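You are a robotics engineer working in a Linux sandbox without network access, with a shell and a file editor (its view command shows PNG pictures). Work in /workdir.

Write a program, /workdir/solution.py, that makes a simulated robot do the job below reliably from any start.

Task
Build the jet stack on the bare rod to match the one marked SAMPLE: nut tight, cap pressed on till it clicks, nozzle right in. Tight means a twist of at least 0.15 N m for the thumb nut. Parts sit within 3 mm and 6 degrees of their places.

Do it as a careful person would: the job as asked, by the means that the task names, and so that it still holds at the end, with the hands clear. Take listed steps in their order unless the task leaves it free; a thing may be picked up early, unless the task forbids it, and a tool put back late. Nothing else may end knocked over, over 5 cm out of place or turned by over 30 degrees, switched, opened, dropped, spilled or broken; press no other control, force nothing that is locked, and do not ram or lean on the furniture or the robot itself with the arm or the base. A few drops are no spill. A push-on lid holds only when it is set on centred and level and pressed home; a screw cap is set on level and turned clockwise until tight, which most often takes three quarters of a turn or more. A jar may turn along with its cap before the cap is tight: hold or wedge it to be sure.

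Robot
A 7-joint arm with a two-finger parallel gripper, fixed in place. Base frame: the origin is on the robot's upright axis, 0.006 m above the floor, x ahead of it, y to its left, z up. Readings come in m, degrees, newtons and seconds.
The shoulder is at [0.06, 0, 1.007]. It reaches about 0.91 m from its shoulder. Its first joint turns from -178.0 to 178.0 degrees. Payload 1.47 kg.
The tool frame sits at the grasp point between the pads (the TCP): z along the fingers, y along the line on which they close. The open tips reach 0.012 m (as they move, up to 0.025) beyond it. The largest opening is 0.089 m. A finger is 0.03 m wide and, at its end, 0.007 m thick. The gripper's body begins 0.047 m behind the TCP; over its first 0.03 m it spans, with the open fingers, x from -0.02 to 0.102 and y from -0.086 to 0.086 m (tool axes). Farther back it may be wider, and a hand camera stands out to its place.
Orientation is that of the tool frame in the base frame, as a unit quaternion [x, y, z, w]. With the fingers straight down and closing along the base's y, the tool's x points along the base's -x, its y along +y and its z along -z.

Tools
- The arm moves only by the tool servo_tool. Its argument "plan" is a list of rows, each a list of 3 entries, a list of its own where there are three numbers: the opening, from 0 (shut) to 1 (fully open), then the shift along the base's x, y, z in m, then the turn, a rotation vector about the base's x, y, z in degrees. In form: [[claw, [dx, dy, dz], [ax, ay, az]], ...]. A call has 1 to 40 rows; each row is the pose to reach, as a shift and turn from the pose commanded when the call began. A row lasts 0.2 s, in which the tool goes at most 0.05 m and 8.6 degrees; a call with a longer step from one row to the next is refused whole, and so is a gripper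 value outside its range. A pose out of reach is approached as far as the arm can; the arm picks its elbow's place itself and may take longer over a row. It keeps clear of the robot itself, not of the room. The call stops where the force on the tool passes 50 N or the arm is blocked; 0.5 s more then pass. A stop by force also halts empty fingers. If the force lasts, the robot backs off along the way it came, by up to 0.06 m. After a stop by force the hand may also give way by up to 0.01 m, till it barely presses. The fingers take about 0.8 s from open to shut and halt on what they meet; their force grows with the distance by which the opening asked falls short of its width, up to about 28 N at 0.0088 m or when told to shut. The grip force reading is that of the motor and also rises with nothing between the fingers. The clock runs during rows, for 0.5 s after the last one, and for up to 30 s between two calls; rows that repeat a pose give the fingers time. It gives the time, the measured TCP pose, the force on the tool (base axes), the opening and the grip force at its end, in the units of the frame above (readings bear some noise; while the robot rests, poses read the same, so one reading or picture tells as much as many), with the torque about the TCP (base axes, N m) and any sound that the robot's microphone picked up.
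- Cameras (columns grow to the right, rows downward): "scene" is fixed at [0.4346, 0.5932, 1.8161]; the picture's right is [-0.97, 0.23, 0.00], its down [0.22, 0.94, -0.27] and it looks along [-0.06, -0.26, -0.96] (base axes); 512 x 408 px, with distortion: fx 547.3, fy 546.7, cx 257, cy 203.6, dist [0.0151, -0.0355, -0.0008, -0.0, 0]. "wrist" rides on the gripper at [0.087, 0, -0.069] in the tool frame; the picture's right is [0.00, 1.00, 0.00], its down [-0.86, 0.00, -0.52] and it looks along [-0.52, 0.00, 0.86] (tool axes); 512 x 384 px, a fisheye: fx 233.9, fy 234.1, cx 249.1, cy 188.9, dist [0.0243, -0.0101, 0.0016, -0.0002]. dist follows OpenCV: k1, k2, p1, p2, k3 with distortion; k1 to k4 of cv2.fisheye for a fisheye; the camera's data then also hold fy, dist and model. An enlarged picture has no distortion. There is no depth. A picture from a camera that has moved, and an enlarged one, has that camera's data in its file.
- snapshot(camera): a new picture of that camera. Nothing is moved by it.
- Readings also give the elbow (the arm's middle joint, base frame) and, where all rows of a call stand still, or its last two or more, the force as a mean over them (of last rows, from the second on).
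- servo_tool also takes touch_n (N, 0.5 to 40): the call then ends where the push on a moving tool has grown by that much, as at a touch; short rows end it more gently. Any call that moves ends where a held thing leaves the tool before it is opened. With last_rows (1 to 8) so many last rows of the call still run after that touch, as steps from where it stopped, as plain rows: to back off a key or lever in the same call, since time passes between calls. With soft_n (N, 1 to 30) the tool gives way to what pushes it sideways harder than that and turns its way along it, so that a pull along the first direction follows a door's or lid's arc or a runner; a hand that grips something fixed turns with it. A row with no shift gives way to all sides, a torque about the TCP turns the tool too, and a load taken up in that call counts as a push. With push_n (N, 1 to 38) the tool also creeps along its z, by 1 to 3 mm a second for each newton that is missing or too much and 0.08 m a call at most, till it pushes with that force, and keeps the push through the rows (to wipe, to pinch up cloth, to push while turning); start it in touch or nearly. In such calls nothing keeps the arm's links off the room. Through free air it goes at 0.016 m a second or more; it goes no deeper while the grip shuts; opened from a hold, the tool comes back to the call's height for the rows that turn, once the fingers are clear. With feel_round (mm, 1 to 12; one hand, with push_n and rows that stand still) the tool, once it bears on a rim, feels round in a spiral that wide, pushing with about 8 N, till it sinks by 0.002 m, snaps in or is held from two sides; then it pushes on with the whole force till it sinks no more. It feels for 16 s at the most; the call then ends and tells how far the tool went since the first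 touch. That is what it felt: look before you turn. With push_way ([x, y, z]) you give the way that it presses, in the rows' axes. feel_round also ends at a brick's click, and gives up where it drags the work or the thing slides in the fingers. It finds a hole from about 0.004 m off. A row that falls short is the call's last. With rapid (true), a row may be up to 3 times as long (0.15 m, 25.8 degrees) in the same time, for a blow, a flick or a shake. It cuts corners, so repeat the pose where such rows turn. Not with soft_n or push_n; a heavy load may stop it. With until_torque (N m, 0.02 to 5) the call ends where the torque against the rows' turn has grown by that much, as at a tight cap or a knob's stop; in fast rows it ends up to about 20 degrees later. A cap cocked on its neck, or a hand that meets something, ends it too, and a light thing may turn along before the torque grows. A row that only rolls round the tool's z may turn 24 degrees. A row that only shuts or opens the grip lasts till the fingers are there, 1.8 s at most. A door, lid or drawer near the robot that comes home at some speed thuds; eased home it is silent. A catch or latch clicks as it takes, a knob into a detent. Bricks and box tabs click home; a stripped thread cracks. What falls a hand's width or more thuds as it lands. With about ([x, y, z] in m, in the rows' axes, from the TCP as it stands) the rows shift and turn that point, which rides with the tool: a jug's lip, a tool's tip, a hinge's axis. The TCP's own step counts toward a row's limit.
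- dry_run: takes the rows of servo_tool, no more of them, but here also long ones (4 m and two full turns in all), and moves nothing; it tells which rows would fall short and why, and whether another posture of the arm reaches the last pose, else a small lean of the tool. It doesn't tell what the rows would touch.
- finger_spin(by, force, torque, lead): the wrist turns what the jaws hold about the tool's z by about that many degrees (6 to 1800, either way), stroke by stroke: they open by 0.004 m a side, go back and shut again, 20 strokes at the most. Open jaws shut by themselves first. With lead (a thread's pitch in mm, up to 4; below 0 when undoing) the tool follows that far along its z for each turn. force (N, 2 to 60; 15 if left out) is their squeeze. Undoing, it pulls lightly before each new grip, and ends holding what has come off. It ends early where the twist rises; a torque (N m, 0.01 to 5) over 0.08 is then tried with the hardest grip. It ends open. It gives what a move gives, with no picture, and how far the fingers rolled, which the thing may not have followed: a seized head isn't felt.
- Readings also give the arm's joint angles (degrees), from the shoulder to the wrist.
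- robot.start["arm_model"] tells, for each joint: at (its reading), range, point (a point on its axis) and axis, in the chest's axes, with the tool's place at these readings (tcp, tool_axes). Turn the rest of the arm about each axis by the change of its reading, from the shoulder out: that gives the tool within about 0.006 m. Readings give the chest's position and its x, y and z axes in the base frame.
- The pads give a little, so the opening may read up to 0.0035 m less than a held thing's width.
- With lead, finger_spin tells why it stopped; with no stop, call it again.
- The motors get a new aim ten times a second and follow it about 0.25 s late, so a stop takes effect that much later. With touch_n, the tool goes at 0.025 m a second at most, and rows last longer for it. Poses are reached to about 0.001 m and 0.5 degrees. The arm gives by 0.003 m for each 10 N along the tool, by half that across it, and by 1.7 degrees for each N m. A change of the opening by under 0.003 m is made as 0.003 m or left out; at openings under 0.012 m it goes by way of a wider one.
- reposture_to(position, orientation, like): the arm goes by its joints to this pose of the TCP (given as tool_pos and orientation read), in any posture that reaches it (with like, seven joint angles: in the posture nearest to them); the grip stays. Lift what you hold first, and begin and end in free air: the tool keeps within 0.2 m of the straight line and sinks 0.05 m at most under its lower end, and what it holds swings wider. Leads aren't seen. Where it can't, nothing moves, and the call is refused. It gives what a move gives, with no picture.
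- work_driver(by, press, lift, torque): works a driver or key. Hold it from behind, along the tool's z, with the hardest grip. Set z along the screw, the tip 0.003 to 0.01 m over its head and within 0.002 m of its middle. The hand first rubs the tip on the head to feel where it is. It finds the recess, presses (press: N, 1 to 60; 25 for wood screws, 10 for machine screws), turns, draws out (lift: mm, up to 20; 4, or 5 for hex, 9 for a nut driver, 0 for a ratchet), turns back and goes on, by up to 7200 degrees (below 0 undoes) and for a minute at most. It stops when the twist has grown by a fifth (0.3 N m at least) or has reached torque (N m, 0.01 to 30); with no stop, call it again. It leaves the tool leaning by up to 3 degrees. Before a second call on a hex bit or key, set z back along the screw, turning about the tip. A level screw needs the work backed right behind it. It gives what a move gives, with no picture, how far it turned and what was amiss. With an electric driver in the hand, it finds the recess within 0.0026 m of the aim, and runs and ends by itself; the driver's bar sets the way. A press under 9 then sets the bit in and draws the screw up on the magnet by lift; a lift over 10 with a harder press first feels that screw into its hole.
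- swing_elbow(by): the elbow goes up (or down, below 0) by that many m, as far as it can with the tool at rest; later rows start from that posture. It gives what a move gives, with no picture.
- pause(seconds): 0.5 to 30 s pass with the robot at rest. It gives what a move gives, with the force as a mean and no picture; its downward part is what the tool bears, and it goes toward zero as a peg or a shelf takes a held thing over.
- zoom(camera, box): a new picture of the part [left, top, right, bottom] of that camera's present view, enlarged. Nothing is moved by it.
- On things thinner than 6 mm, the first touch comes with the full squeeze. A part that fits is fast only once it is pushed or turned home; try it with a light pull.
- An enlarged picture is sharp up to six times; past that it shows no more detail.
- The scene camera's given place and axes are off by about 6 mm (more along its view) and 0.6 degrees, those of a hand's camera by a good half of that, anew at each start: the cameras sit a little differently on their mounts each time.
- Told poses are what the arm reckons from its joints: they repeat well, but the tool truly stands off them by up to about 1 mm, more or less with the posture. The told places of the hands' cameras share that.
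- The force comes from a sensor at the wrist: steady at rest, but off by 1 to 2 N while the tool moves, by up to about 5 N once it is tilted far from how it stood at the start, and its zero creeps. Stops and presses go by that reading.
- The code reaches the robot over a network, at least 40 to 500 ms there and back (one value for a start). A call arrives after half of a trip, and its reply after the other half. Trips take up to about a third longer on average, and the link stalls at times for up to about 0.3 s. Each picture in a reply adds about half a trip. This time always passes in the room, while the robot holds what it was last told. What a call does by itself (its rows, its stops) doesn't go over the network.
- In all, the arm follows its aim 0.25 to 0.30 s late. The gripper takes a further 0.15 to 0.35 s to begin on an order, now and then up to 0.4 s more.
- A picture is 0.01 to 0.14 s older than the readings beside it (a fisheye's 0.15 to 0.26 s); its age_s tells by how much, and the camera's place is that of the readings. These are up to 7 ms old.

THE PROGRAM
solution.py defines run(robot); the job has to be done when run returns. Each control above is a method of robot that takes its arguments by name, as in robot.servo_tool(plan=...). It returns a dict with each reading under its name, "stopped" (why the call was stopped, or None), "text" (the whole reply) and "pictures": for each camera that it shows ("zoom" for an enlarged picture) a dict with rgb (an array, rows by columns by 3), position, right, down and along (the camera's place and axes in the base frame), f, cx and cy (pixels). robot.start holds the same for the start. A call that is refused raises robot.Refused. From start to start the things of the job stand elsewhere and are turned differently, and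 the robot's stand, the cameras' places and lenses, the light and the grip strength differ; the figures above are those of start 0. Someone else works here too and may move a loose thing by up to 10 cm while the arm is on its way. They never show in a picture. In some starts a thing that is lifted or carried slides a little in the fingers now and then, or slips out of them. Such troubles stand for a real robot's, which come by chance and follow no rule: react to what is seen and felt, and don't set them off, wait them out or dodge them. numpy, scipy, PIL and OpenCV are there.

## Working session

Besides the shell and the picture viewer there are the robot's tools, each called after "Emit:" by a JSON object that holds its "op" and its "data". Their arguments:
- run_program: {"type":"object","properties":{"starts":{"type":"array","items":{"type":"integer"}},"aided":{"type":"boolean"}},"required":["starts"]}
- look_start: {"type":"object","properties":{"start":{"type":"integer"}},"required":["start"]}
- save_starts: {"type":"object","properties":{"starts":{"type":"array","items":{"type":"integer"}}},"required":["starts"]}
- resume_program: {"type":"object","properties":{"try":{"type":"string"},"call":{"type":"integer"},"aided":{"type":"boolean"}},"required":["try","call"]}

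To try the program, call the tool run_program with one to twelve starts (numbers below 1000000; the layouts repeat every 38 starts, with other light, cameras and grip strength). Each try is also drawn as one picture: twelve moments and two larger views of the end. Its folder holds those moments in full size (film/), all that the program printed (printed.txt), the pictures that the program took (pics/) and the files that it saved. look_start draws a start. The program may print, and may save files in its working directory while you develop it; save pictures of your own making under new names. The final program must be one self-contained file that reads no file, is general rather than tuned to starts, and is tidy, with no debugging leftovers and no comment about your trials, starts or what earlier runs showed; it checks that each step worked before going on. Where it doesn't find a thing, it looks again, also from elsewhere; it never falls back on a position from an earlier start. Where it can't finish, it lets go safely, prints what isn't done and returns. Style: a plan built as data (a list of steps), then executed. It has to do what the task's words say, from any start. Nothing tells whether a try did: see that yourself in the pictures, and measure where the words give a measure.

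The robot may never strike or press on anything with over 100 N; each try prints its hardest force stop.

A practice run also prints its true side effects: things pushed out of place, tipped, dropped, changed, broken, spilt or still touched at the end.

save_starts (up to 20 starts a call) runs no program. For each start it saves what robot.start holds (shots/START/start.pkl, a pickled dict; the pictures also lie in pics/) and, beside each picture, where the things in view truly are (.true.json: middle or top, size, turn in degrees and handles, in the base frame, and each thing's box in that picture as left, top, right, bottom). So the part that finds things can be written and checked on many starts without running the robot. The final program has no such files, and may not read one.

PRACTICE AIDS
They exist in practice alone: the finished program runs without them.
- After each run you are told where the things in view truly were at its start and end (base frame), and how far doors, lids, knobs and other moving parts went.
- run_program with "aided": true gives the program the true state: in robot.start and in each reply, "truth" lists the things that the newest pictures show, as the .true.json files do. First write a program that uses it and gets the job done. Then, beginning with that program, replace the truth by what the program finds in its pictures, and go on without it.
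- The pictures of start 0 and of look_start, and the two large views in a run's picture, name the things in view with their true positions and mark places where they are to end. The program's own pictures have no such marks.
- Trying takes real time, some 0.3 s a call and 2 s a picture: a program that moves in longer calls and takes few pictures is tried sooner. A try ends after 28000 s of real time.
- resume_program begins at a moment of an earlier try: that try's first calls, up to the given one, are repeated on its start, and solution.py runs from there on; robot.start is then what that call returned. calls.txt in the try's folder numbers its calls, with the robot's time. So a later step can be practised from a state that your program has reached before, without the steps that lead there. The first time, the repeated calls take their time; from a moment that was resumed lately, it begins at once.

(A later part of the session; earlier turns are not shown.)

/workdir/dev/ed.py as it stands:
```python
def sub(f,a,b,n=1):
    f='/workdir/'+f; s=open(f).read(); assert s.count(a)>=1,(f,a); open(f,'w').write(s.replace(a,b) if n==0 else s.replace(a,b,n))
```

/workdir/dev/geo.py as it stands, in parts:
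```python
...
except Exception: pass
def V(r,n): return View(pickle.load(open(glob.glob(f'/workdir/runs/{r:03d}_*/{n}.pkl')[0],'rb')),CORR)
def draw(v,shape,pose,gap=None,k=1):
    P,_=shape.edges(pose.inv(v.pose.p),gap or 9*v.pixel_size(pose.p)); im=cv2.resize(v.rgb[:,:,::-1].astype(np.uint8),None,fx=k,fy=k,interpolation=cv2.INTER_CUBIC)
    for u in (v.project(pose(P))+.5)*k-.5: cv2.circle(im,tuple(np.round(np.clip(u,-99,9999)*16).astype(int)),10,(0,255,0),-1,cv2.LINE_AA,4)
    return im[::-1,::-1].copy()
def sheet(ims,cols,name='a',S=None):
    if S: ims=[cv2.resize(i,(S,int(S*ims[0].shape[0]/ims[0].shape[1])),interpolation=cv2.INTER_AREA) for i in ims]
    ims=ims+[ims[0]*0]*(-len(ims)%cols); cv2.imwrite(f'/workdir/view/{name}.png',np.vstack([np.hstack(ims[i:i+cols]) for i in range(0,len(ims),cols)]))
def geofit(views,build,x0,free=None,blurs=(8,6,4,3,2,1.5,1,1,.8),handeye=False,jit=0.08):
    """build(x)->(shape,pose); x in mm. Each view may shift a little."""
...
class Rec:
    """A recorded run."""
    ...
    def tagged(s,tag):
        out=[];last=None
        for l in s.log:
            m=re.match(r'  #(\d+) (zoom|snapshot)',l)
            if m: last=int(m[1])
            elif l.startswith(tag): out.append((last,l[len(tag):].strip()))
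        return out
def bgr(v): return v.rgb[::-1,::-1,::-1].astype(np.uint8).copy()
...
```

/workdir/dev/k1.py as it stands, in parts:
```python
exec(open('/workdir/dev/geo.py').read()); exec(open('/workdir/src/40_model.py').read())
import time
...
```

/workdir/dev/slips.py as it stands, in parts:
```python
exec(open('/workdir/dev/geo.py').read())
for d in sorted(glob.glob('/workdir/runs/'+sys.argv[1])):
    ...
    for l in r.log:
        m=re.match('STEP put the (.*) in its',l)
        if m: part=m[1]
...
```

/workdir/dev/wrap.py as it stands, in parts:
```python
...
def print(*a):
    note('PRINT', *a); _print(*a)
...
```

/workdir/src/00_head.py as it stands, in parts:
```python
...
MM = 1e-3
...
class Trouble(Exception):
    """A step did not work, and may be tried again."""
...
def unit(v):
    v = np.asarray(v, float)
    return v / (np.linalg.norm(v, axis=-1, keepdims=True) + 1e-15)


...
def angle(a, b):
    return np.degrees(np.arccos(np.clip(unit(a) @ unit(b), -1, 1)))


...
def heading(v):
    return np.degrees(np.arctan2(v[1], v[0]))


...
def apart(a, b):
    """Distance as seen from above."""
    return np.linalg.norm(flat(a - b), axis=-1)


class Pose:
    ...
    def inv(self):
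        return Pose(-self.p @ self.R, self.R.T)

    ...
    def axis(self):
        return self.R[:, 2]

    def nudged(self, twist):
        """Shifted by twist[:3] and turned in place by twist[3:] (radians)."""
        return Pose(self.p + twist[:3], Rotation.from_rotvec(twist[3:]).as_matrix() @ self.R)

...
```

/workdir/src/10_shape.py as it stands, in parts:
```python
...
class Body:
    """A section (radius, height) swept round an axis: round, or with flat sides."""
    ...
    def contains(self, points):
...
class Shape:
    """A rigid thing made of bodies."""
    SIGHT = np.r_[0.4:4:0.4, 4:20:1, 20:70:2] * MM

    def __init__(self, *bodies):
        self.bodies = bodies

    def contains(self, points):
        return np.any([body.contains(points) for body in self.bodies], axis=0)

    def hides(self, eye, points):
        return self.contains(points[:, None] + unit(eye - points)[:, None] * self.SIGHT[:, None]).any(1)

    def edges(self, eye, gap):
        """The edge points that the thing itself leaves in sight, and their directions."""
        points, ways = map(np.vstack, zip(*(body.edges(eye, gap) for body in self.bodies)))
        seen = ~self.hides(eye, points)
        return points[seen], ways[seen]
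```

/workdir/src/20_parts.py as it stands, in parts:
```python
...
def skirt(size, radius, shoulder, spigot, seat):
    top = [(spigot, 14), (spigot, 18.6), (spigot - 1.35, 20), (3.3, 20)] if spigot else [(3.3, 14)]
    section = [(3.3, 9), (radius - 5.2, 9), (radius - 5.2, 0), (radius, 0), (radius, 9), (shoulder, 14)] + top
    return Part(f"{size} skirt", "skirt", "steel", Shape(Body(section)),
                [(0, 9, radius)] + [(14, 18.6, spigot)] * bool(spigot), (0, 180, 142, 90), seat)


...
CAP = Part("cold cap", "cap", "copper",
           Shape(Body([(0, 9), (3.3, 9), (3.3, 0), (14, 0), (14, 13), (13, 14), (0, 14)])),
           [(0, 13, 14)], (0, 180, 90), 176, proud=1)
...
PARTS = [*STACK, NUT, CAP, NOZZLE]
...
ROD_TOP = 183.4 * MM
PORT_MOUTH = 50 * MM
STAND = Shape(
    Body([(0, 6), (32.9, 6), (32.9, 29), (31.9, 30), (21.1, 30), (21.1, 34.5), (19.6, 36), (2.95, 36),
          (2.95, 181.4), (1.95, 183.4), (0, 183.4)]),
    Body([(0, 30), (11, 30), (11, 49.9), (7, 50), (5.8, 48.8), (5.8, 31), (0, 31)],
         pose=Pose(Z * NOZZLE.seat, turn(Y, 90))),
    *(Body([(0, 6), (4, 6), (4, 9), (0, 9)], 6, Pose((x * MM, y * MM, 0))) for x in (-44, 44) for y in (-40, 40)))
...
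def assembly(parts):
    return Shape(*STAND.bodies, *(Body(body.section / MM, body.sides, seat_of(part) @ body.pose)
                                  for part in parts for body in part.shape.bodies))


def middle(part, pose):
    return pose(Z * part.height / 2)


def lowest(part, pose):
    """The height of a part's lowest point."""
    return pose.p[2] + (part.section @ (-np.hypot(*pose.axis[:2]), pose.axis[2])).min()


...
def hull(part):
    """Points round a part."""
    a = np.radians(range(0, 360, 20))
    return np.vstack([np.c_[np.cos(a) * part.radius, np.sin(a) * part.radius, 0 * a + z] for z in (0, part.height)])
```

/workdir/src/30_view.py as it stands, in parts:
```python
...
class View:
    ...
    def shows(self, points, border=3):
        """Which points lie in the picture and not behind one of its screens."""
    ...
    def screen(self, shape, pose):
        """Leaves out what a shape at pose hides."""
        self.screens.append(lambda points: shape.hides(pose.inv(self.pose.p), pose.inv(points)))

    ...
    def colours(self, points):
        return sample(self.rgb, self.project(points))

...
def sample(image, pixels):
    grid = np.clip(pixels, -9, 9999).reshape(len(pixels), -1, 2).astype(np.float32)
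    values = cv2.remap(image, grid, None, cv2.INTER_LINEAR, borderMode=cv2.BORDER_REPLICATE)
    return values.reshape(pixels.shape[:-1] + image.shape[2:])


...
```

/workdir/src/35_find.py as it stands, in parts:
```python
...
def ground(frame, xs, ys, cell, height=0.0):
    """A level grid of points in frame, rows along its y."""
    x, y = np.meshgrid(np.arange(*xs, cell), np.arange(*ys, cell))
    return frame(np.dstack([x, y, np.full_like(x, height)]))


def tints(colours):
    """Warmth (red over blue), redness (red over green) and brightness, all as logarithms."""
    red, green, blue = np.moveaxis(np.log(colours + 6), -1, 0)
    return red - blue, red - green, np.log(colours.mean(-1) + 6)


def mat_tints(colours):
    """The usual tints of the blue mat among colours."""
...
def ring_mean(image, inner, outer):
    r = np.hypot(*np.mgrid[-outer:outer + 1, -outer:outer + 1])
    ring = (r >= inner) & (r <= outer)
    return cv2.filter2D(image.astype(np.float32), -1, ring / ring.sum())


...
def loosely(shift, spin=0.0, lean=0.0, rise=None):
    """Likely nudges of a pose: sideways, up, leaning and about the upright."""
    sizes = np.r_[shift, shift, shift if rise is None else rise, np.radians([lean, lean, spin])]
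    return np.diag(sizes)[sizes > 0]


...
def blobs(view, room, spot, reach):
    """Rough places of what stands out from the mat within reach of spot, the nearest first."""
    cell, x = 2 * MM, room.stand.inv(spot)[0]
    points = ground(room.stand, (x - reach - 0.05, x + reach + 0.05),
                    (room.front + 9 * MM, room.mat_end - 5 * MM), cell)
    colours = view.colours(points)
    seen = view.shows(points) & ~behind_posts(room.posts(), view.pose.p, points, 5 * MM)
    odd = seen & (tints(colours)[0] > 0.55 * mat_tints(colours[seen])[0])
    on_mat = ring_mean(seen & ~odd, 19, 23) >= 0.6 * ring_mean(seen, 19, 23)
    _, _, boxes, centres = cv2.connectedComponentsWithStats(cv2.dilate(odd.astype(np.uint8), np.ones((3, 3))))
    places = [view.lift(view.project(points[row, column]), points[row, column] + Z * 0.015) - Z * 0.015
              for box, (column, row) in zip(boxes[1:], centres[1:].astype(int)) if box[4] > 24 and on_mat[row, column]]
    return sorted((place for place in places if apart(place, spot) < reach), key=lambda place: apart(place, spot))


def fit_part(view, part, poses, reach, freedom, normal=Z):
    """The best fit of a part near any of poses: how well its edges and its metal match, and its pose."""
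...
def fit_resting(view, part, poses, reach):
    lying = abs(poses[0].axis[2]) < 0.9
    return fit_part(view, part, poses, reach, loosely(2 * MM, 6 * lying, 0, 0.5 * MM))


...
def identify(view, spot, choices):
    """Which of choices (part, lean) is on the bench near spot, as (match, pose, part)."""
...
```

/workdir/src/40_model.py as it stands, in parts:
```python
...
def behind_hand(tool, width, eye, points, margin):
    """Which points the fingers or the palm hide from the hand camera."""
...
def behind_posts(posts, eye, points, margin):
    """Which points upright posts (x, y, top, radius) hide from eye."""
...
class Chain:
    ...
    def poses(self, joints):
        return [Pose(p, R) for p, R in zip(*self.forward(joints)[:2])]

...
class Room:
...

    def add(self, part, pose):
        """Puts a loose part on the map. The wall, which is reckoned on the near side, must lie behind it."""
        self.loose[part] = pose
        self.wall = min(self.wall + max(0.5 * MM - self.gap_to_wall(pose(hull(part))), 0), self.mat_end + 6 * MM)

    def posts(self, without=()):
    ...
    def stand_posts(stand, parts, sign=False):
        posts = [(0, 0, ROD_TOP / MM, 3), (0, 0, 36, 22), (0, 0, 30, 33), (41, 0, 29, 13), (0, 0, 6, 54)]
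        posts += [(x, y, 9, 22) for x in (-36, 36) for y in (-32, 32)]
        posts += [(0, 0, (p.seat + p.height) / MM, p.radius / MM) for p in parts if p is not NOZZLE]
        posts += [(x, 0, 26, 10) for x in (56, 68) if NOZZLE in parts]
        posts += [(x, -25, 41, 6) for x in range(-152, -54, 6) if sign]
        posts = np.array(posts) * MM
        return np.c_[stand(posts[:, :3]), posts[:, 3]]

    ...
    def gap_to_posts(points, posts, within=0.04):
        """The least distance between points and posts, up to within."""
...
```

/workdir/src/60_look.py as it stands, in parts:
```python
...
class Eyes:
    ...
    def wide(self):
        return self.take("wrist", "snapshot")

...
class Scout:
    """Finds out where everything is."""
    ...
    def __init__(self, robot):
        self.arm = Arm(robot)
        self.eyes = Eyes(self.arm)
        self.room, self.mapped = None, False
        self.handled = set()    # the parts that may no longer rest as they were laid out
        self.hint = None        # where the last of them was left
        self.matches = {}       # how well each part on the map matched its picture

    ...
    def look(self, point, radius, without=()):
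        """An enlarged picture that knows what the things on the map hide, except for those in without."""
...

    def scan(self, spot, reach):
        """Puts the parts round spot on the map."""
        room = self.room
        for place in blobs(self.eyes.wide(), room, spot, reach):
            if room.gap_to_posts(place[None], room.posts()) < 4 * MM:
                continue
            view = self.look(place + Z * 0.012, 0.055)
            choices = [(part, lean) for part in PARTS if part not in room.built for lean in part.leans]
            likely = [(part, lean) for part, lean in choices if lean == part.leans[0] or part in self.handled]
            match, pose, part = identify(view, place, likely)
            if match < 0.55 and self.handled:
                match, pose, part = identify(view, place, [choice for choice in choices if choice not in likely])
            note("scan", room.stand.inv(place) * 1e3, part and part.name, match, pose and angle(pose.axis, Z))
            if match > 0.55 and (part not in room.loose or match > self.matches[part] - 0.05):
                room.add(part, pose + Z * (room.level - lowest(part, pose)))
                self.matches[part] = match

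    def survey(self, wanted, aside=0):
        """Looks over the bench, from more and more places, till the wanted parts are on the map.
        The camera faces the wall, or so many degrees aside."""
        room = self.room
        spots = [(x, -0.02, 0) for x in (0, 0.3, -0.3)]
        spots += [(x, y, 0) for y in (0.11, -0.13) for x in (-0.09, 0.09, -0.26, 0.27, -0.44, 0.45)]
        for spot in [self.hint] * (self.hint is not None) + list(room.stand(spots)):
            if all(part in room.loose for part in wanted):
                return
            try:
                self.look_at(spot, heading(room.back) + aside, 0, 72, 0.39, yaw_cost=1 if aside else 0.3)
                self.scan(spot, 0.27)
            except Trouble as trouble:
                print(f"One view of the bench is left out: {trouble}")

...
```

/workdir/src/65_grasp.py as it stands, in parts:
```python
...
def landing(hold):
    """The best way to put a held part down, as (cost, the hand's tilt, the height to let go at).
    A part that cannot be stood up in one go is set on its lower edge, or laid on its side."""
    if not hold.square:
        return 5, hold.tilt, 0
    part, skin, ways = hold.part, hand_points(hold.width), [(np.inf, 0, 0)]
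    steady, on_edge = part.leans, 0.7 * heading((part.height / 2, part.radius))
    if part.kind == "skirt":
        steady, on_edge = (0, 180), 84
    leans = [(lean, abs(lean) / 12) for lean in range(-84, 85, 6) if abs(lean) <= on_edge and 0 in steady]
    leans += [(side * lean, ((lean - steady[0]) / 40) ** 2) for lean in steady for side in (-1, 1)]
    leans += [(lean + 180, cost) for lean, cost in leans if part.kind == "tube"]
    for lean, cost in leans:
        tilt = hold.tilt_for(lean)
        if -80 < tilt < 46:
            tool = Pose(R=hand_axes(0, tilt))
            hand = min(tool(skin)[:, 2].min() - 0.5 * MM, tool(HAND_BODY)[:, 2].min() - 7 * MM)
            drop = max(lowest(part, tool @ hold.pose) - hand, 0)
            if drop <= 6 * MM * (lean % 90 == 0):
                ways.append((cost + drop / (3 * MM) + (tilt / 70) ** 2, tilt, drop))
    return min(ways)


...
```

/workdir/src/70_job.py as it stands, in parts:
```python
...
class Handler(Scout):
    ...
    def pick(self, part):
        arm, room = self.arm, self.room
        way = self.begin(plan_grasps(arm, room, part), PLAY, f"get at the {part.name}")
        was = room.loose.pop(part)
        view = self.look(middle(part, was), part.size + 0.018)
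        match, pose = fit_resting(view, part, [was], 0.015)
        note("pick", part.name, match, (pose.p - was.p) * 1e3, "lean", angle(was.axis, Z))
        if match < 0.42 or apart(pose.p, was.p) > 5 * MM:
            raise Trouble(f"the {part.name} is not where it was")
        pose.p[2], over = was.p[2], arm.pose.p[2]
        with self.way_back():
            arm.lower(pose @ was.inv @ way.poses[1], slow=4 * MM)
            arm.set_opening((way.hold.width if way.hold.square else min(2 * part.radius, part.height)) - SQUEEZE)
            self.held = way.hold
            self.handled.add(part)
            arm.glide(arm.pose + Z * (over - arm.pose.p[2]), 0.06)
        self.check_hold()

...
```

View /workdir/view/a.png

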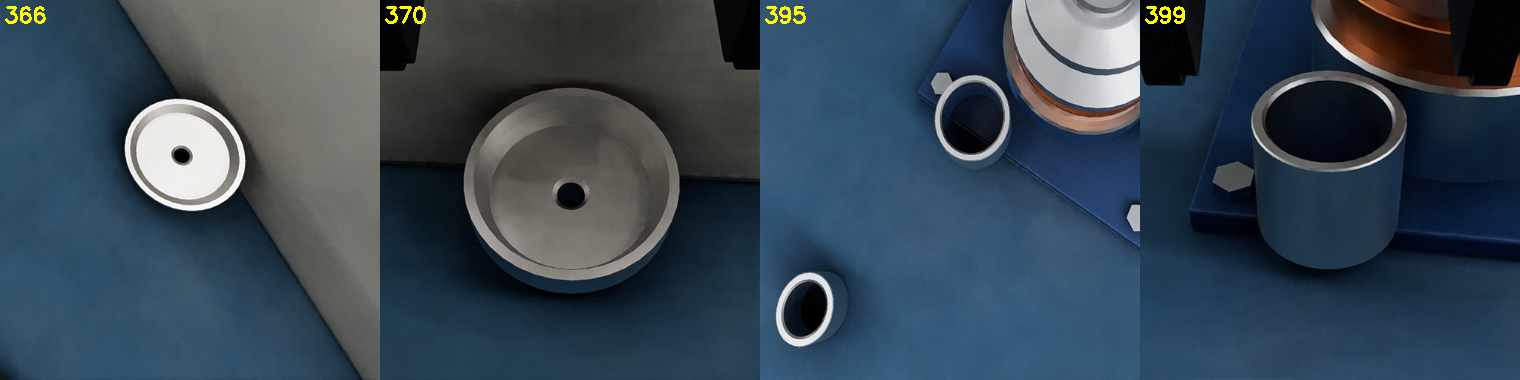

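```bash
cd /workdir && cat > /tmp/e.py <<'E'
exec(open('/workdir/dev/ed.py').read())
f='src/20_parts.py'
sub(f,'''    """Points round a part."""
    a = np.radians(range(0, 360, 20))
    return np.vstack([np.c_[np.cos(a) * part.radius, np.sin(a) * part.radius, 0 * a + z] for z in (0, part.height)])''',
'''    """Points on a part's outer rims."""
    a, section = np.radians(range(0, 360, 20)), part.section
    rims = [(section[section[:, 1] == z, 0].max(), z) for z in np.unique(section[:, 1])]
    return np.vstack([np.c_[np.cos(a) * r, np.sin(a) * r, 0 * a + z] for r, z in rims])''')
sub(f,'''PORT_MOUTH = 50 * MM
''','''PORT_MOUTH = 50 * MM
PLATE_CORNER = np.array([54, 50, 6]) * MM
''')
f='src/40_model.py'
sub(f,'''        posts += [(x, y, 9, 22) for x in (-36, 36) for y in (-32, 32)]
''','''        for x, y in product((-1, 1), repeat=2):
            posts += [(34 * x, 30 * y, 6, 22), (44 * x, 40 * y, 6, 14), (44 * x, 40 * y, 9, 5)]
''')
sub(f,'''    def add(self, part, pose):''','''    def settle(self, part, pose, eye):
        """Slides a pose along the line of sight till the part rests on the bench or on a stand's plate."""
        sight = (pose.p - eye) / (pose.p - eye)[2]
        pose = pose + sight * (self.level - lowest(part, pose))
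        points = np.vstack([stand.inv(pose(hull(part))) for stand in (self.stand, self.sample)])
        over_plate = (np.abs(points[:, :2]) < PLATE_CORNER[:2] - 3 * MM).all(1)
        return pose + sight * (PLATE_CORNER[2] - points[over_plate, 2]).max(initial=0)

    def add(self, part, pose):''')
f='src/35_find.py'
sub(f,'''    colours = view.colours(points)
    seen = view.shows(points) & ~behind_posts(room.posts(), view.pose.p, points, 5 * MM)
    odd = seen & (tints(colours)[0] > 0.55 * mat_tints(colours[seen])[0])
''','''    colours, posts = view.colours(points), room.posts()
    warmth, redness, _ = tints(colours)
    over_plates = posts[posts[:, 2] > room.level + PLATE_CORNER[2] + MM]
    red_plate = (ring_mean(redness > 1, 0, 3) > 0.01) & (apart(points, room.sample.p) < 0.09)
    seen = view.shows(points) & ~behind_posts(over_plates, view.pose.p, points, 5 * MM) & ~red_plate
    odd = seen & (warmth > 0.55 * mat_tints(colours[seen])[0])
''')
sub(f,'''    lying = abs(poses[0].axis[2]) < 0.9
    return fit_part(view, part, poses, reach, loosely(2 * MM, 6 * lying, 0, 0.5 * MM))
''','''    """Fits a part that stands, lies, or is propped up by something."""
    lean = angle(poses[0].axis, Z)
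    propped = not np.isclose(lean, part.leans, atol=0.01).any()
    return fit_part(view, part, poses, reach, loosely(2 * MM, 6 * (1 < lean < 179), 4 * propped, 0.5 * MM))
''')
f='src/60_look.py'
s=open('/workdir/'+f).read(); a=s.index('    def scan(self'); b=s.index('    def survey(self')
s=s[:a]+'''    def recognise(self, view, place):
        """What is at place, as (match, pose, part). The less likely a guess is, the better it has to match."""
        loose = [part for part in PARTS if part not in self.room.built]
        fallen = [part for part in loose if part in self.handled]
        guesses = [(0.0, [(part, lean) for part in loose for lean in part.leans[:None if part in fallen else 1]]),
                   (0.06, [(part, lean) for part in fallen for lean in range(8, 180, 11)]),
                   (0.08, [(part, lean) for part in loose if fallen and part not in fallen for lean in part.leans[1:]])]
        best = (0.0, None, None)
        for doubt, choices in guesses:
            match, pose, part = identify(view, place, choices)
            best = max(best, (match - doubt, pose, part), key=lambda fit: fit[0])
            if best[0] > 0.7:
                break
        return best

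    def scan(self, spot, reach):
        """Puts the parts round spot on the map."""
        room = self.room
        for place in blobs(self.eyes.wide(), room, spot, reach):
            if room.gap_to_posts(place[None] + Z * 0.011, room.posts()) < 4 * MM:
                continue
            view = self.look(place + Z * 0.012, 0.055)
            match, pose, part = self.recognise(view, place)
            note("scan", room.stand.inv(place) * 1e3, part and part.name, match, pose and angle(pose.axis, Z))
            if match > 0.55 and (part not in room.loose or match > self.matches[part] - 0.05):
                room.add(part, room.settle(part, pose, view.pose.p))
                self.matches[part] = match

'''+s[b:]
open('/workdir/'+f,'w').write(s)
E
python /tmp/e.py
cat > dev/rescan.py <<'E'
"""rescan.py RUNGLOB [k n]: replays the scans made after a fall and compares with the truth"""
exec(open('/workdir/dev/geo.py').read())
import time,types
def note(*a): pass
N={p.name:p for p in PARTS}; ds=sorted(glob.glob('/workdir/runs/'+sys.argv[1]))
if len(sys.argv)>2: ds=ds[int(sys.argv[2])::int(sys.argv[3])]
for d in ds:
    r=Rec(d[14:]); room=r.room; me=types.SimpleNamespace(room=room,handled=set()); seen=set(); good=0; junk=[]
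    for l in r.log:
        m=re.match('STEP put the (.*) in its',l)
        if m: cur=N[m[1]]; room.built=PARTS[:PARTS.index(cur)]
        if l.startswith('held'): me.handled.add(cur)
        m=re.match(r'  #(\d+) zoom',l)
        if m: i=int(m[1])
        if l.startswith('scan') and cur in me.handled:
            xy=np.array(l[l.index('[')+1:l.index(']')].split(),float); key=(cur.name,*(xy//25))
            if key in seen: continue
            seen.add(key); place=room.stand(xy*MM); T={}
            for x in r.rec[:i+1]:
                if isinstance(x[2],dict): T.update({t['name']:t for t in x[2].get('truth') or []})
            near=[t for t in T.values() if t['name'] in N and N[t['name']] not in room.built and apart(np.array(t['centre']),place)<.035]
            if near and near[0]['name']!=cur.name and float(l.split()[-2])>.7: continue
            v=r.view(i); posts=room.posts((STAND,)); v.screens.append(lambda P:behind_posts(posts,v.pose.p,P,0)|behind_hand(v.tool,v.width,v.pose.p,P,3*MM)); v.screen(assembly(room.built),room.stand)
            t0=time.time(); match,pose,part=Scout.recognise(me,v,place)
            if not near and match<.55: junk.append(round(match,2)); continue
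            if part:
                pose=room.settle(part,pose,v.pose.p); t=T[part.name]; e=(middle(part,pose)-t['centre'])*1e3; lean=angle(pose.axis,Z)
                if match>.6 and np.abs(e).max()<3.5 and min(abs(lean-t['tilt']),abs(180-lean-t['tilt'])+999*(part.kind!='tube'))<3 and t['tilt']%90==0: good+=1; continue
            print(d[14:],i,xy[:2],part and part.name,'%.2f'%match,*(('lean %.0f/%s'%(lean,t['tilt']),e.round(1)) if part else ()),[t['name'] for t in near],'t%.0f'%(time.time()-t0),flush=True)
    print(d[14:],'good',good,'junk',len(junk),max(junk+[0]),flush=True)
E
export OMP_NUM_THREADS=1; (timeout 560 python dev/rescan.py '029*' 0 2 > /tmp/r0.txt 2>&1 & timeout 560 python dev/rescan.py '029*' 1 2 > /tmp/r1.txt 2>&1; wait); cat /tmp/r0.txt /tmp/r1.txt
```

```text
029_start38 good 10 junk 0 0
029_start40 98 [192.42 -52.6 ] ejector nozzle 0.54 lean 90/90 [-1.1  0.4  0.4] ['ejector nozzle'] t21
029_start40 good 5 junk 11 0.45
029_start42 488 [656.63  17.87] narrow chimney 0.60 lean 97/0 [ 544.1 -470.8   -3.9] [] t14
029_start42 605 [708.69 -76.27] narrow chimney 0.70 lean 51/0 [ 492.9 -545.3   -0.4] [] t13
029_start42 good 10 junk 6 0.52
029_start44 244 [ -6.68 -85.91] narrow chimney 0.74 lean 0/0 [ 76.8 -82.7 -48.2] [] t2
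029_start39 197 [-163.53  -74.25] wide skirt 0.58 lean 180/180 [0.2 0.6 0.5] ['wide skirt'] t22
029_start39 418 [-102.94 -146.93] narrowest chimney 0.60 lean 90/90 [-1.   0.4  1. ] ['narrowest chimney'] t11
029_start39 494 [-70.18 -27.47] narrowest skirt 0.53 lean 145/144 [0.4 0.4 0.9] ['narrowest skirt'] t13
029_start39 495 [104.42  53.12] narrowest skirt 0.62 lean 90/144 [  57.1 -149.     5.5] ['ejector nozzle'] t12
029_start39 500 [107.05  49.51] narrowest skirt 0.55 lean 90/144 [  51.5 -151.9    5.5] ['ejector nozzle'] t12
029_start39 537 [-76.81 -27.56] narrowest skirt 0.61 lean 142/144 [0.8 0.6 1.4] ['narrowest skirt'] t12
029_start39 627 [275.26  13.71] thumb nut 0.67 lean 0/0 [116.   84.7 -47. ] [] t10
029_start39 good 16 junk 0 0
029_start41 287 [ 75.89 142.74] wide skirt 0.61 lean 157/158 [-0.   0.5 -1.3] ['wide skirt'] t18
029_start41 308 [ 70.75 143.33] wide skirt 0.51 lean 158/158 [ 0.1 -0.1 -1.4] ['wide skirt'] t17
029_start41 good 6 junk 10 0.53
```

```bash
cd /workdir && cat > /tmp/a.py <<'E'
exec(open('/workdir/dev/geo.py').read())
N={p.name:p for p in PARTS}; ims=[]
r=Rec('029_start42'); ims.append(cv2.resize(bgr(r.view(605)),(380,380)))
r=Rec('029_start39'); ims.append(cv2.resize(bgr(r.view(495)),(380,380)))
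for d,nm in (('029_start39','wide skirt'),('029_start41','wide skirt'),('029_start39','narrowest skirt'),('027_start18','narrow skirt')):
    r=Rec(d); part=N[nm]; i=[i for i,l in r.tagged('pick') if l.startswith(nm) and float(l.split()[-1])>100][0]; v=r.view(i)
    t=[t for x in r.rec[:i+1] if isinstance(x[2],dict) for t in x[2].get('truth') or [] if t['name']==nm][-1]
    note=lambda *a:0
    m,pose,_=identify(v,np.r_[t['centre'][:2],r.room.level],[(part,t['tilt']-.1)]); sec=part.section/MM; R=part.radius/MM
    def build(x):
        s=[(3.3,9+x[9]),(3.3+x[9],9),(R-x[6],9),(R-x[6]+.01,9-x[8]),(R-x[7],0)]+[tuple(q) for q in sec[3:]]
        return Shape(Body(s)),pose.nudged(np.r_[x[:3]*MM,x[3:6]*.02])
    x,_,_,sup=geofit([v],build,[0,0,0,0,0,0,5.2,1.8,0.02,1],free=[0,1,2,3,4,6,7,9]); print(d,nm,m,x,sup)
    ims.append(cv2.resize(draw(v,*build(x)),(380,380),interpolation=cv2.INTER_AREA))
sheet(ims,3)
E
python /tmp/a.py
```

```text
029_start39 wide skirt 0.6260727654234434 [-0.42  3.91 -1.13 -0.21 -0.1   0.    5.07  2.33  0.02  1.1 ] [0.79]
029_start41 wide skirt 0.5965049808774138 [ 1.19  0.31 -1.24  0.86  0.63  0.    5.18  1.64  0.02  0.85] [0.16]
029_start39 narrowest skirt 0.6219476025240619 [-0.94 -1.91 -1.45 -0.3  -0.47  0.    5.16  1.94  0.02  0.95] [0.12]
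027_start18 narrow skirt 0.8553565915600881 [-2.07 -2.14 -4.03  1.76 -1.1   0.    5.2   1.66  0.02  1.  ] [0.12]
```

View /workdir/view/a.png

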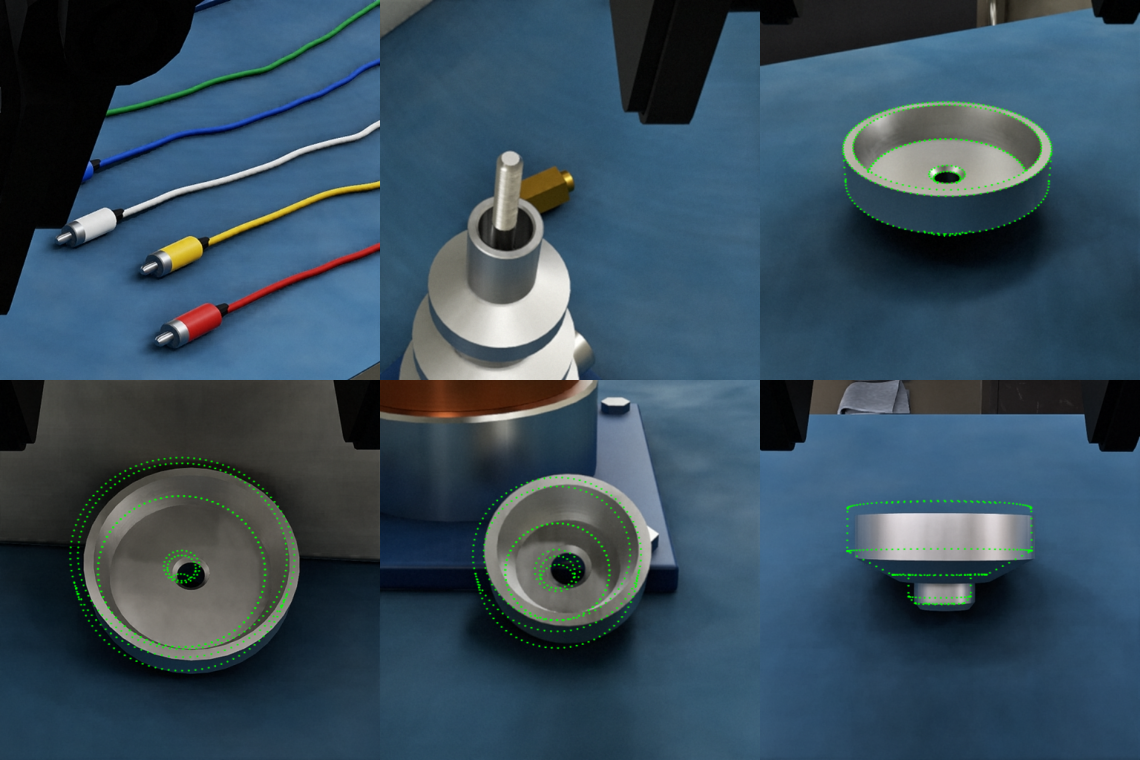

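```bash
cd /workdir && cat > /tmp/e.py <<'E'
exec(open('/workdir/dev/ed.py').read())
f='src/20_parts.py'
sub(f,'''    section = [(3.3, 9), (radius - 5.2, 9), (radius - 5.2, 0), (radius, 0), (radius, 9), (shoulder, 14)] + top
''','''    hollow = [(3.3, 10.1), (4.4, 9), (radius - 5.1, 9), (radius - 2.3, 0)]
    section = hollow + [(radius, 0), (radius, 9), (shoulder, 14)] + top
''')
sub(f,'(0, 180, 142, 90), seat)','(0, 180), seat)')
sub(f,'''PLATE_CORNER =''','''WORKPLACE = 0.58        # how far to each side of the stand the bench is kept clear for this job
PLATE_CORNER =''')
f='src/35_find.py'
sub(f,'''    points = ground(room.stand, (x - reach - 0.05, x + reach + 0.05),
''','''    points = ground(room.stand, np.clip((x - reach - 0.05, x + reach + 0.05), -WORKPLACE, WORKPLACE),
''')
E
python /tmp/e.py; cat > /tmp/a.py <<'E'
exec(open('/workdir/dev/geo.py').read())
N={p.name:p for p in PARTS}; ims=[]
for d,nm in (('029_start39','wide skirt'),('029_start41','wide skirt'),('029_start39','narrowest skirt'),('027_start18','narrow skirt'),('027_start22','cold cap'),('029_start44','thumb nut')):
    r=Rec(d); part=N[nm]; i=[i for i,l in r.tagged('pick') if l.startswith(nm) and float(l.split()[-1])>100][0]; v=r.view(i)
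    t=[t for x in r.rec[:i+1] if isinstance(x[2],dict) for t in x[2].get('truth') or [] if t['name']==nm][-1]
    note=lambda *a:0
    m,pose,_=identify(v,np.r_[t['centre'][:2],r.room.level],[(part,t['tilt']-.1)]); print(d,nm,m)
    ims.append(cv2.resize(draw(v,part.shape,pose),(380,380),interpolation=cv2.INTER_AREA))
sheet(ims,3)
E
python /tmp/a.py
```

```text
029_start39 wide skirt 0.7958388077100641
029_start41 wide skirt 0.8047061850640842
029_start39 narrowest skirt 0.8399577115495415
027_start18 narrow skirt 0.8452022689137454
027_start22 cold cap 0.6565038156840772
029_start44 thumb nut 0.5843635349532653
```

View /workdir/view/a.png

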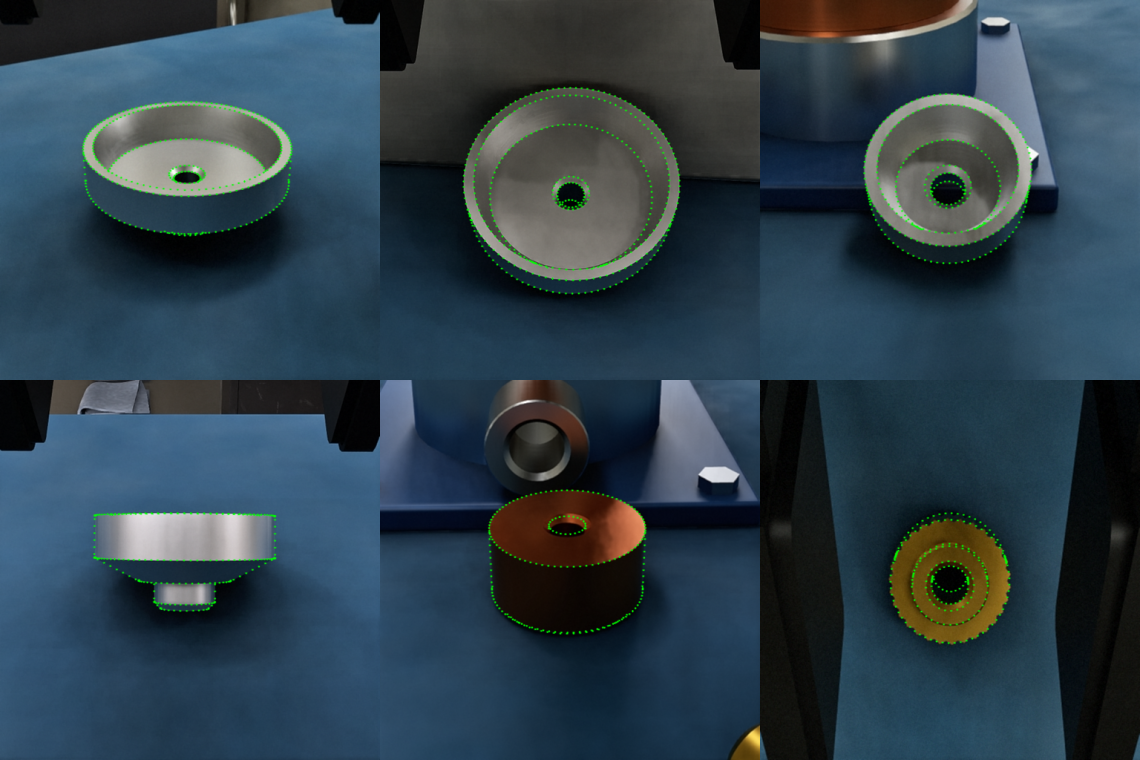

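```bash
cd /workdir && cat > /tmp/e.py <<'E'
exec(open('/workdir/dev/ed.py').read())
sub('src/20_parts.py','(3.3, 9), (3.3, 0), (14, 0)','(3.3, 9), (3.3, 1), (4.3, 0), (14, 0)')
f='src/10_shape.py'
sub(f,'SIGHT = np.r_[0.4:4:0.4, 4:20:1, 20:70:2] * MM','SIGHT = np.r_[0.4:4:0.4, 4:20:1, 20:70:2, 70:250:5] * MM')
sub(f,'''    def hides(self, eye, points):
        return self.contains(points[:, None] + unit(eye - points)[:, None] * self.SIGHT[:, None]).any(1)
''','''    def hides(self, eye, points, within=np.inf):
        steps = self.SIGHT[self.SIGHT < within, None]
        return self.contains(points[:, None] + unit(eye - points)[:, None] * steps).any(1)
''')
sub(f,'seen = ~self.hides(eye, points)','seen = ~self.hides(eye, points, within=0.069)')
sub('src/65_grasp.py','''    steady, on_edge = part.leans, 0.7 * heading((part.height / 2, part.radius))
    if part.kind == "skirt":
        steady, on_edge = (0, 180), 84
''','''    steady, on_edge = part.leans, 84 if part.kind == "skirt" else 0.7 * heading((part.height / 2, part.radius))
''')
f='src/60_look.py'
sub(f,'''        self.matches = {} ''','''        self.phantoms = []      # places where a part was on the map but not found from near by
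        self.matches = {} ''')
sub(f,'''            match, pose, part = self.recognise(view, place)
''','''            match, pose, part = self.recognise(view, place)
            match -= 0.04 * sum(apart(place, phantom) < 0.03 for phantom in self.phantoms)
''')
sub('src/70_job.py','''            raise Trouble(f"the {part.name} is not where it was")''','''            self.phantoms.append(middle(part, was))
            raise Trouble(f"the {part.name} is not where it was")''')
E
python /tmp/e.py; cat > /tmp/a.py <<'E'
exec(open('/workdir/dev/geo.py').read())
N={p.name:p for p in PARTS}; note=lambda *a:0
for nm in ('cold cap','thumb nut'):
  out={0:[],180:[]}
  for d in sorted(glob.glob('/workdir/runs/02[679]*')):
    r=Rec(d[14:]); part=N[nm]; n=0
    for i,l in r.tagged('scan'):
        if nm not in l: continue
        t=[t for x in r.rec[:i+1] if isinstance(x[2],dict) for t in x[2].get('truth') or [] if t['name']==nm]
        if not t: continue
        t=t[-1]
        if t['tilt'] not in out or (t['tilt']==0 and n): continue
        n+=t['tilt']==0; v=r.view(i); m=[identify(v,np.r_[t['centre'][:2],r.room.level],[(part,L)])[0] for L in (0,180)]
        out[t['tilt']].append('%.0f/%.0f'%(m[0]*100,m[1]*100))
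  print(nm); [print(k,*v) for k,v in out.items()]
E
OMP_NUM_THREADS=1 python /tmp/a.py
```

```text
cold cap
0 85/59 89/58 76/56 62/31 84/60 82/63 74/38 87/58 90/58 83/57 82/59 90/64 88/55 85/58 92/62 82/51 87/61 82/63 78/45 84/63 85/60 82/40 86/60 85/60
180 56/78
thumb nut
0 87/46 75/44 79/43 72/41 76/43 87/47 77/42 83/49 86/48 86/49 84/51 91/45 81/42 84/47 88/47 86/45 86/46 82/43 78/45 83/45 88/48 84/51 81/49 80/47
180 68/77
```

```bash
cd /workdir && grep -A8 "^DROP 269" runs/029_start41/log.txt | grep MARK; grep -A8 "^DROP 361" runs/029_start42/log.txt | grep MARK; python dev/build.py 029_start41:$(grep -A8 "^DROP 269" runs/029_start41/log.txt | grep MARK | cut -d' ' -f2) n=1
```

```text
MARK 272 272
MARK 364 364
resume 029_start41 call 272
1888 lines
```

Emit:
{"op": "resume_program", "data": {"try": "029_start41", "call": 272, "aided": true}}

```text
start 41: the program ran to its end; ended at 732 s after 96 calls; force stops 0; side effects: none; picture: runs/030_start41/film.png
truly, at the start (base frame, m): splash ring middle [0.185, 0.349, 0.745], turned 115.0 degrees; widest chimney middle [0.198, 0.524, 0.756], turned -3.0 degrees; widest skirt middle [0.523, 0.077, 0.75], turned 53.0 degrees; wide chimney middle [0.414, 0.082, 0.754], turned -43.0 degrees; wide skirt middle [0.517, 0.343, 0.75], turned -52.0 degrees; narrow chimney middle [0.29, 0.389, 0.753], turned -45.0 degrees; narrow skirt middle [0.261, 0.304, 0.75], turned 15.0 degrees; narrowest chimney middle [0.353, 0.23, 0.752], turned -166.0 degrees; narrowest skirt middle [0.266, 0.17, 0.747], turned 67.0 degrees; ejector nozzle middle [0.5, 0.254, 0.748], turned -6.0 degrees; thumb nut middle [0.559, 0.151, 0.747], turned 161.0 degrees; cold cap middle [0.623, 0.232, 0.747], turned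 131.0 degrees
truly, at the end (base frame, m): splash ring middle [0.391, 0.325, 0.775], turned -93.0 degrees; widest chimney middle [0.392, 0.324, 0.786], turned -44.0 degrees; widest skirt middle [0.392, 0.325, 0.803], turned 61.0 degrees; wide chimney middle [0.392, 0.325, 0.821], turned -33.0 degrees; wide skirt middle [0.392, 0.325, 0.836], turned 62.0 degrees; narrow chimney middle [0.29, 0.389, 0.753], turned -45.0 degrees; narrow skirt middle [0.261, 0.304, 0.75], turned 15.0 degrees; narrowest chimney middle [0.353, 0.23, 0.752], turned -166.0 degrees; narrowest skirt middle [0.266, 0.17, 0.747], turned 67.0 degrees; ejector nozzle middle [0.5, 0.254, 0.748], turned -6.0 degrees; thumb nut middle [0.559, 0.151, 0.747], turned 161.0 degrees; cold cap middle [0.623, 0.232, 0.747], turned 131.0 degrees
The stack is built: nut tight, cap clicked on, nozzle right in.
```

```bash
cd /workdir && python dev/build.py 029_start42:364 n=1
```

```text
resume 029_start42 call 364
1888 lines
```

Emit:
{"op": "resume_program", "data": {"try": "029_start42", "call": 364, "aided": true}}

```text
start 42: the program ran to its end; ended at 822 s after 49 calls; force stops 0; side effects: none; picture: runs/031_start42/film.png
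truly, at the start (base frame, m): splash ring middle [0.273, 0.441, 0.753], turned -66.0 degrees; widest chimney middle [0.648, 0.329, 0.764], turned 145.0 degrees; widest skirt middle [0.679, 0.145, 0.758], turned 21.0 degrees; wide chimney middle [0.772, 0.006, 0.762], turned -166.0 degrees; wide skirt middle [0.58, 0.196, 0.758], turned -127.0 degrees; narrow chimney middle [0.37, 0.3, 0.761], turned 15.0 degrees; narrow skirt middle [0.836, -0.02, 0.758], turned 131.0 degrees; narrowest chimney middle [0.448, 0.242, 0.76], turned -42.0 degrees; narrowest skirt middle [0.69, 0.268, 0.755], turned 47.0 degrees; ejector nozzle middle [0.749, 0.202, 0.756], turned -44.0 degrees; thumb nut middle [0.596, 0.062, 0.754], turned -179.0 degrees; cold cap middle [0.733, 0.056, 0.755], turned 139.0 degrees
truly, at the end (base frame, m): splash ring middle [0.56, 0.291, 0.783], turned 105.0 degrees; widest chimney middle [0.559, 0.29, 0.794], turned 143.0 degrees; widest skirt middle [0.56, 0.29, 0.811], turned 28.0 degrees; wide chimney middle [0.56, 0.291, 0.829], turned -137.0 degrees; wide skirt middle [0.56, 0.291, 0.844], turned -167.0 degrees; narrow chimney middle [0.56, 0.291, 0.861], turned -6.0 degrees; narrow skirt middle [0.836, -0.02, 0.758], turned 131.0 degrees; narrowest chimney middle [0.443, 0.24, 0.76], turned -45.0 degrees; narrowest skirt middle [0.69, 0.268, 0.755], turned 47.0 degrees; ejector nozzle middle [0.749, 0.202, 0.756], turned -44.0 degrees; thumb nut middle [0.596, 0.062, 0.754], turned -179.0 degrees; cold cap middle [0.733, 0.056, 0.755], turned 139.0 degrees
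The stack is built: nut tight, cap clicked on, nozzle right in.
```

```bash
cd /workdir && ls src dev && wc -l src/* && cat dev/build.py
```

```text
dev:
build.py
c1.py
c2.py
c3.py
c4.py
c5.py
corr0.npy
e1.py
e2.py
e3.py
e4.py
ed.py
end.py
f1.py
f2.py
g1.py
g2.py
g3.py
geo.py
jump.py
k1.py
lay2.pkl
layouts.pkl
lg
lib0.py
m1.py
m2.py
m3.py
mc.py
mk_lay.py
mont.py
p1.py
p2.py
r1.py
rescan.py
sheet.py
slips.py
tr.py
wrap.py
x1.py
x2.py
x3.py
x4.py
x5.py
x6.py
x_drop.py

src:
00_head.py
10_shape.py
20_parts.py
30_view.py
35_find.py
40_model.py
50_arm.py
60_look.py
65_grasp.py
70_job.py
90_run.py
  103 src/00_head.py
   82 src/10_shape.py
  105 src/20_parts.py
  197 src/30_view.py
  174 src/35_find.py
  229 src/40_model.py
  229 src/50_arm.py
  193 src/60_look.py
  178 src/65_grasp.py
  270 src/70_job.py
   58 src/90_run.py
 1818 total
"""build.py [extra.py | final]"""
import sys,glob,re,ast
src=''.join(open(f).read() for f in sorted(glob.glob('/workdir/src/*.py')))
if sys.argv[1:]==['final']:
    drop=set()
    for n in ast.walk(ast.parse(src)):
        if isinstance(n,ast.Expr) and isinstance(n.value,ast.Call) and getattr(n.value.func,'id','')=='note': drop|=set(range(n.lineno,n.end_lineno+1))
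    src=''.join(l for i,l in enumerate(src.splitlines(True),1) if i not in drop)
    src=re.sub(r'\n{4,}','\n\n\n',src)
else:
    src+='\n_RESUME = None\n'; tail=''
    for f in sys.argv[1:]:
        if ':' in f:
            import pickle,base64
            d,tag,*c=f.split(':'); st=pickle.load(open(f'/workdir/runs/{d}/state.pkl','rb'))[tag]; st.update(step=int(c[0])) if c else 0; st['start']['pictures']['wrist'].pop('rgb',None); print('resume',d,'call',st['call'])
            src+=f'import pickle, base64\n_RESUME = pickle.loads(base64.b64decode({base64.b64encode(pickle.dumps(st))!r}))\n'
        elif f.startswith('n='): tail+=f'del PLAN[{f[2:]}:]\n'
        else: src+='\n\n'+open(f).read()
    src+=open('/workdir/dev/wrap.py').read()+tail
compile(src,'solution.py','exec'); open('/workdir/solution.py','w').write(src); print(len(src.splitlines()),'lines')
```

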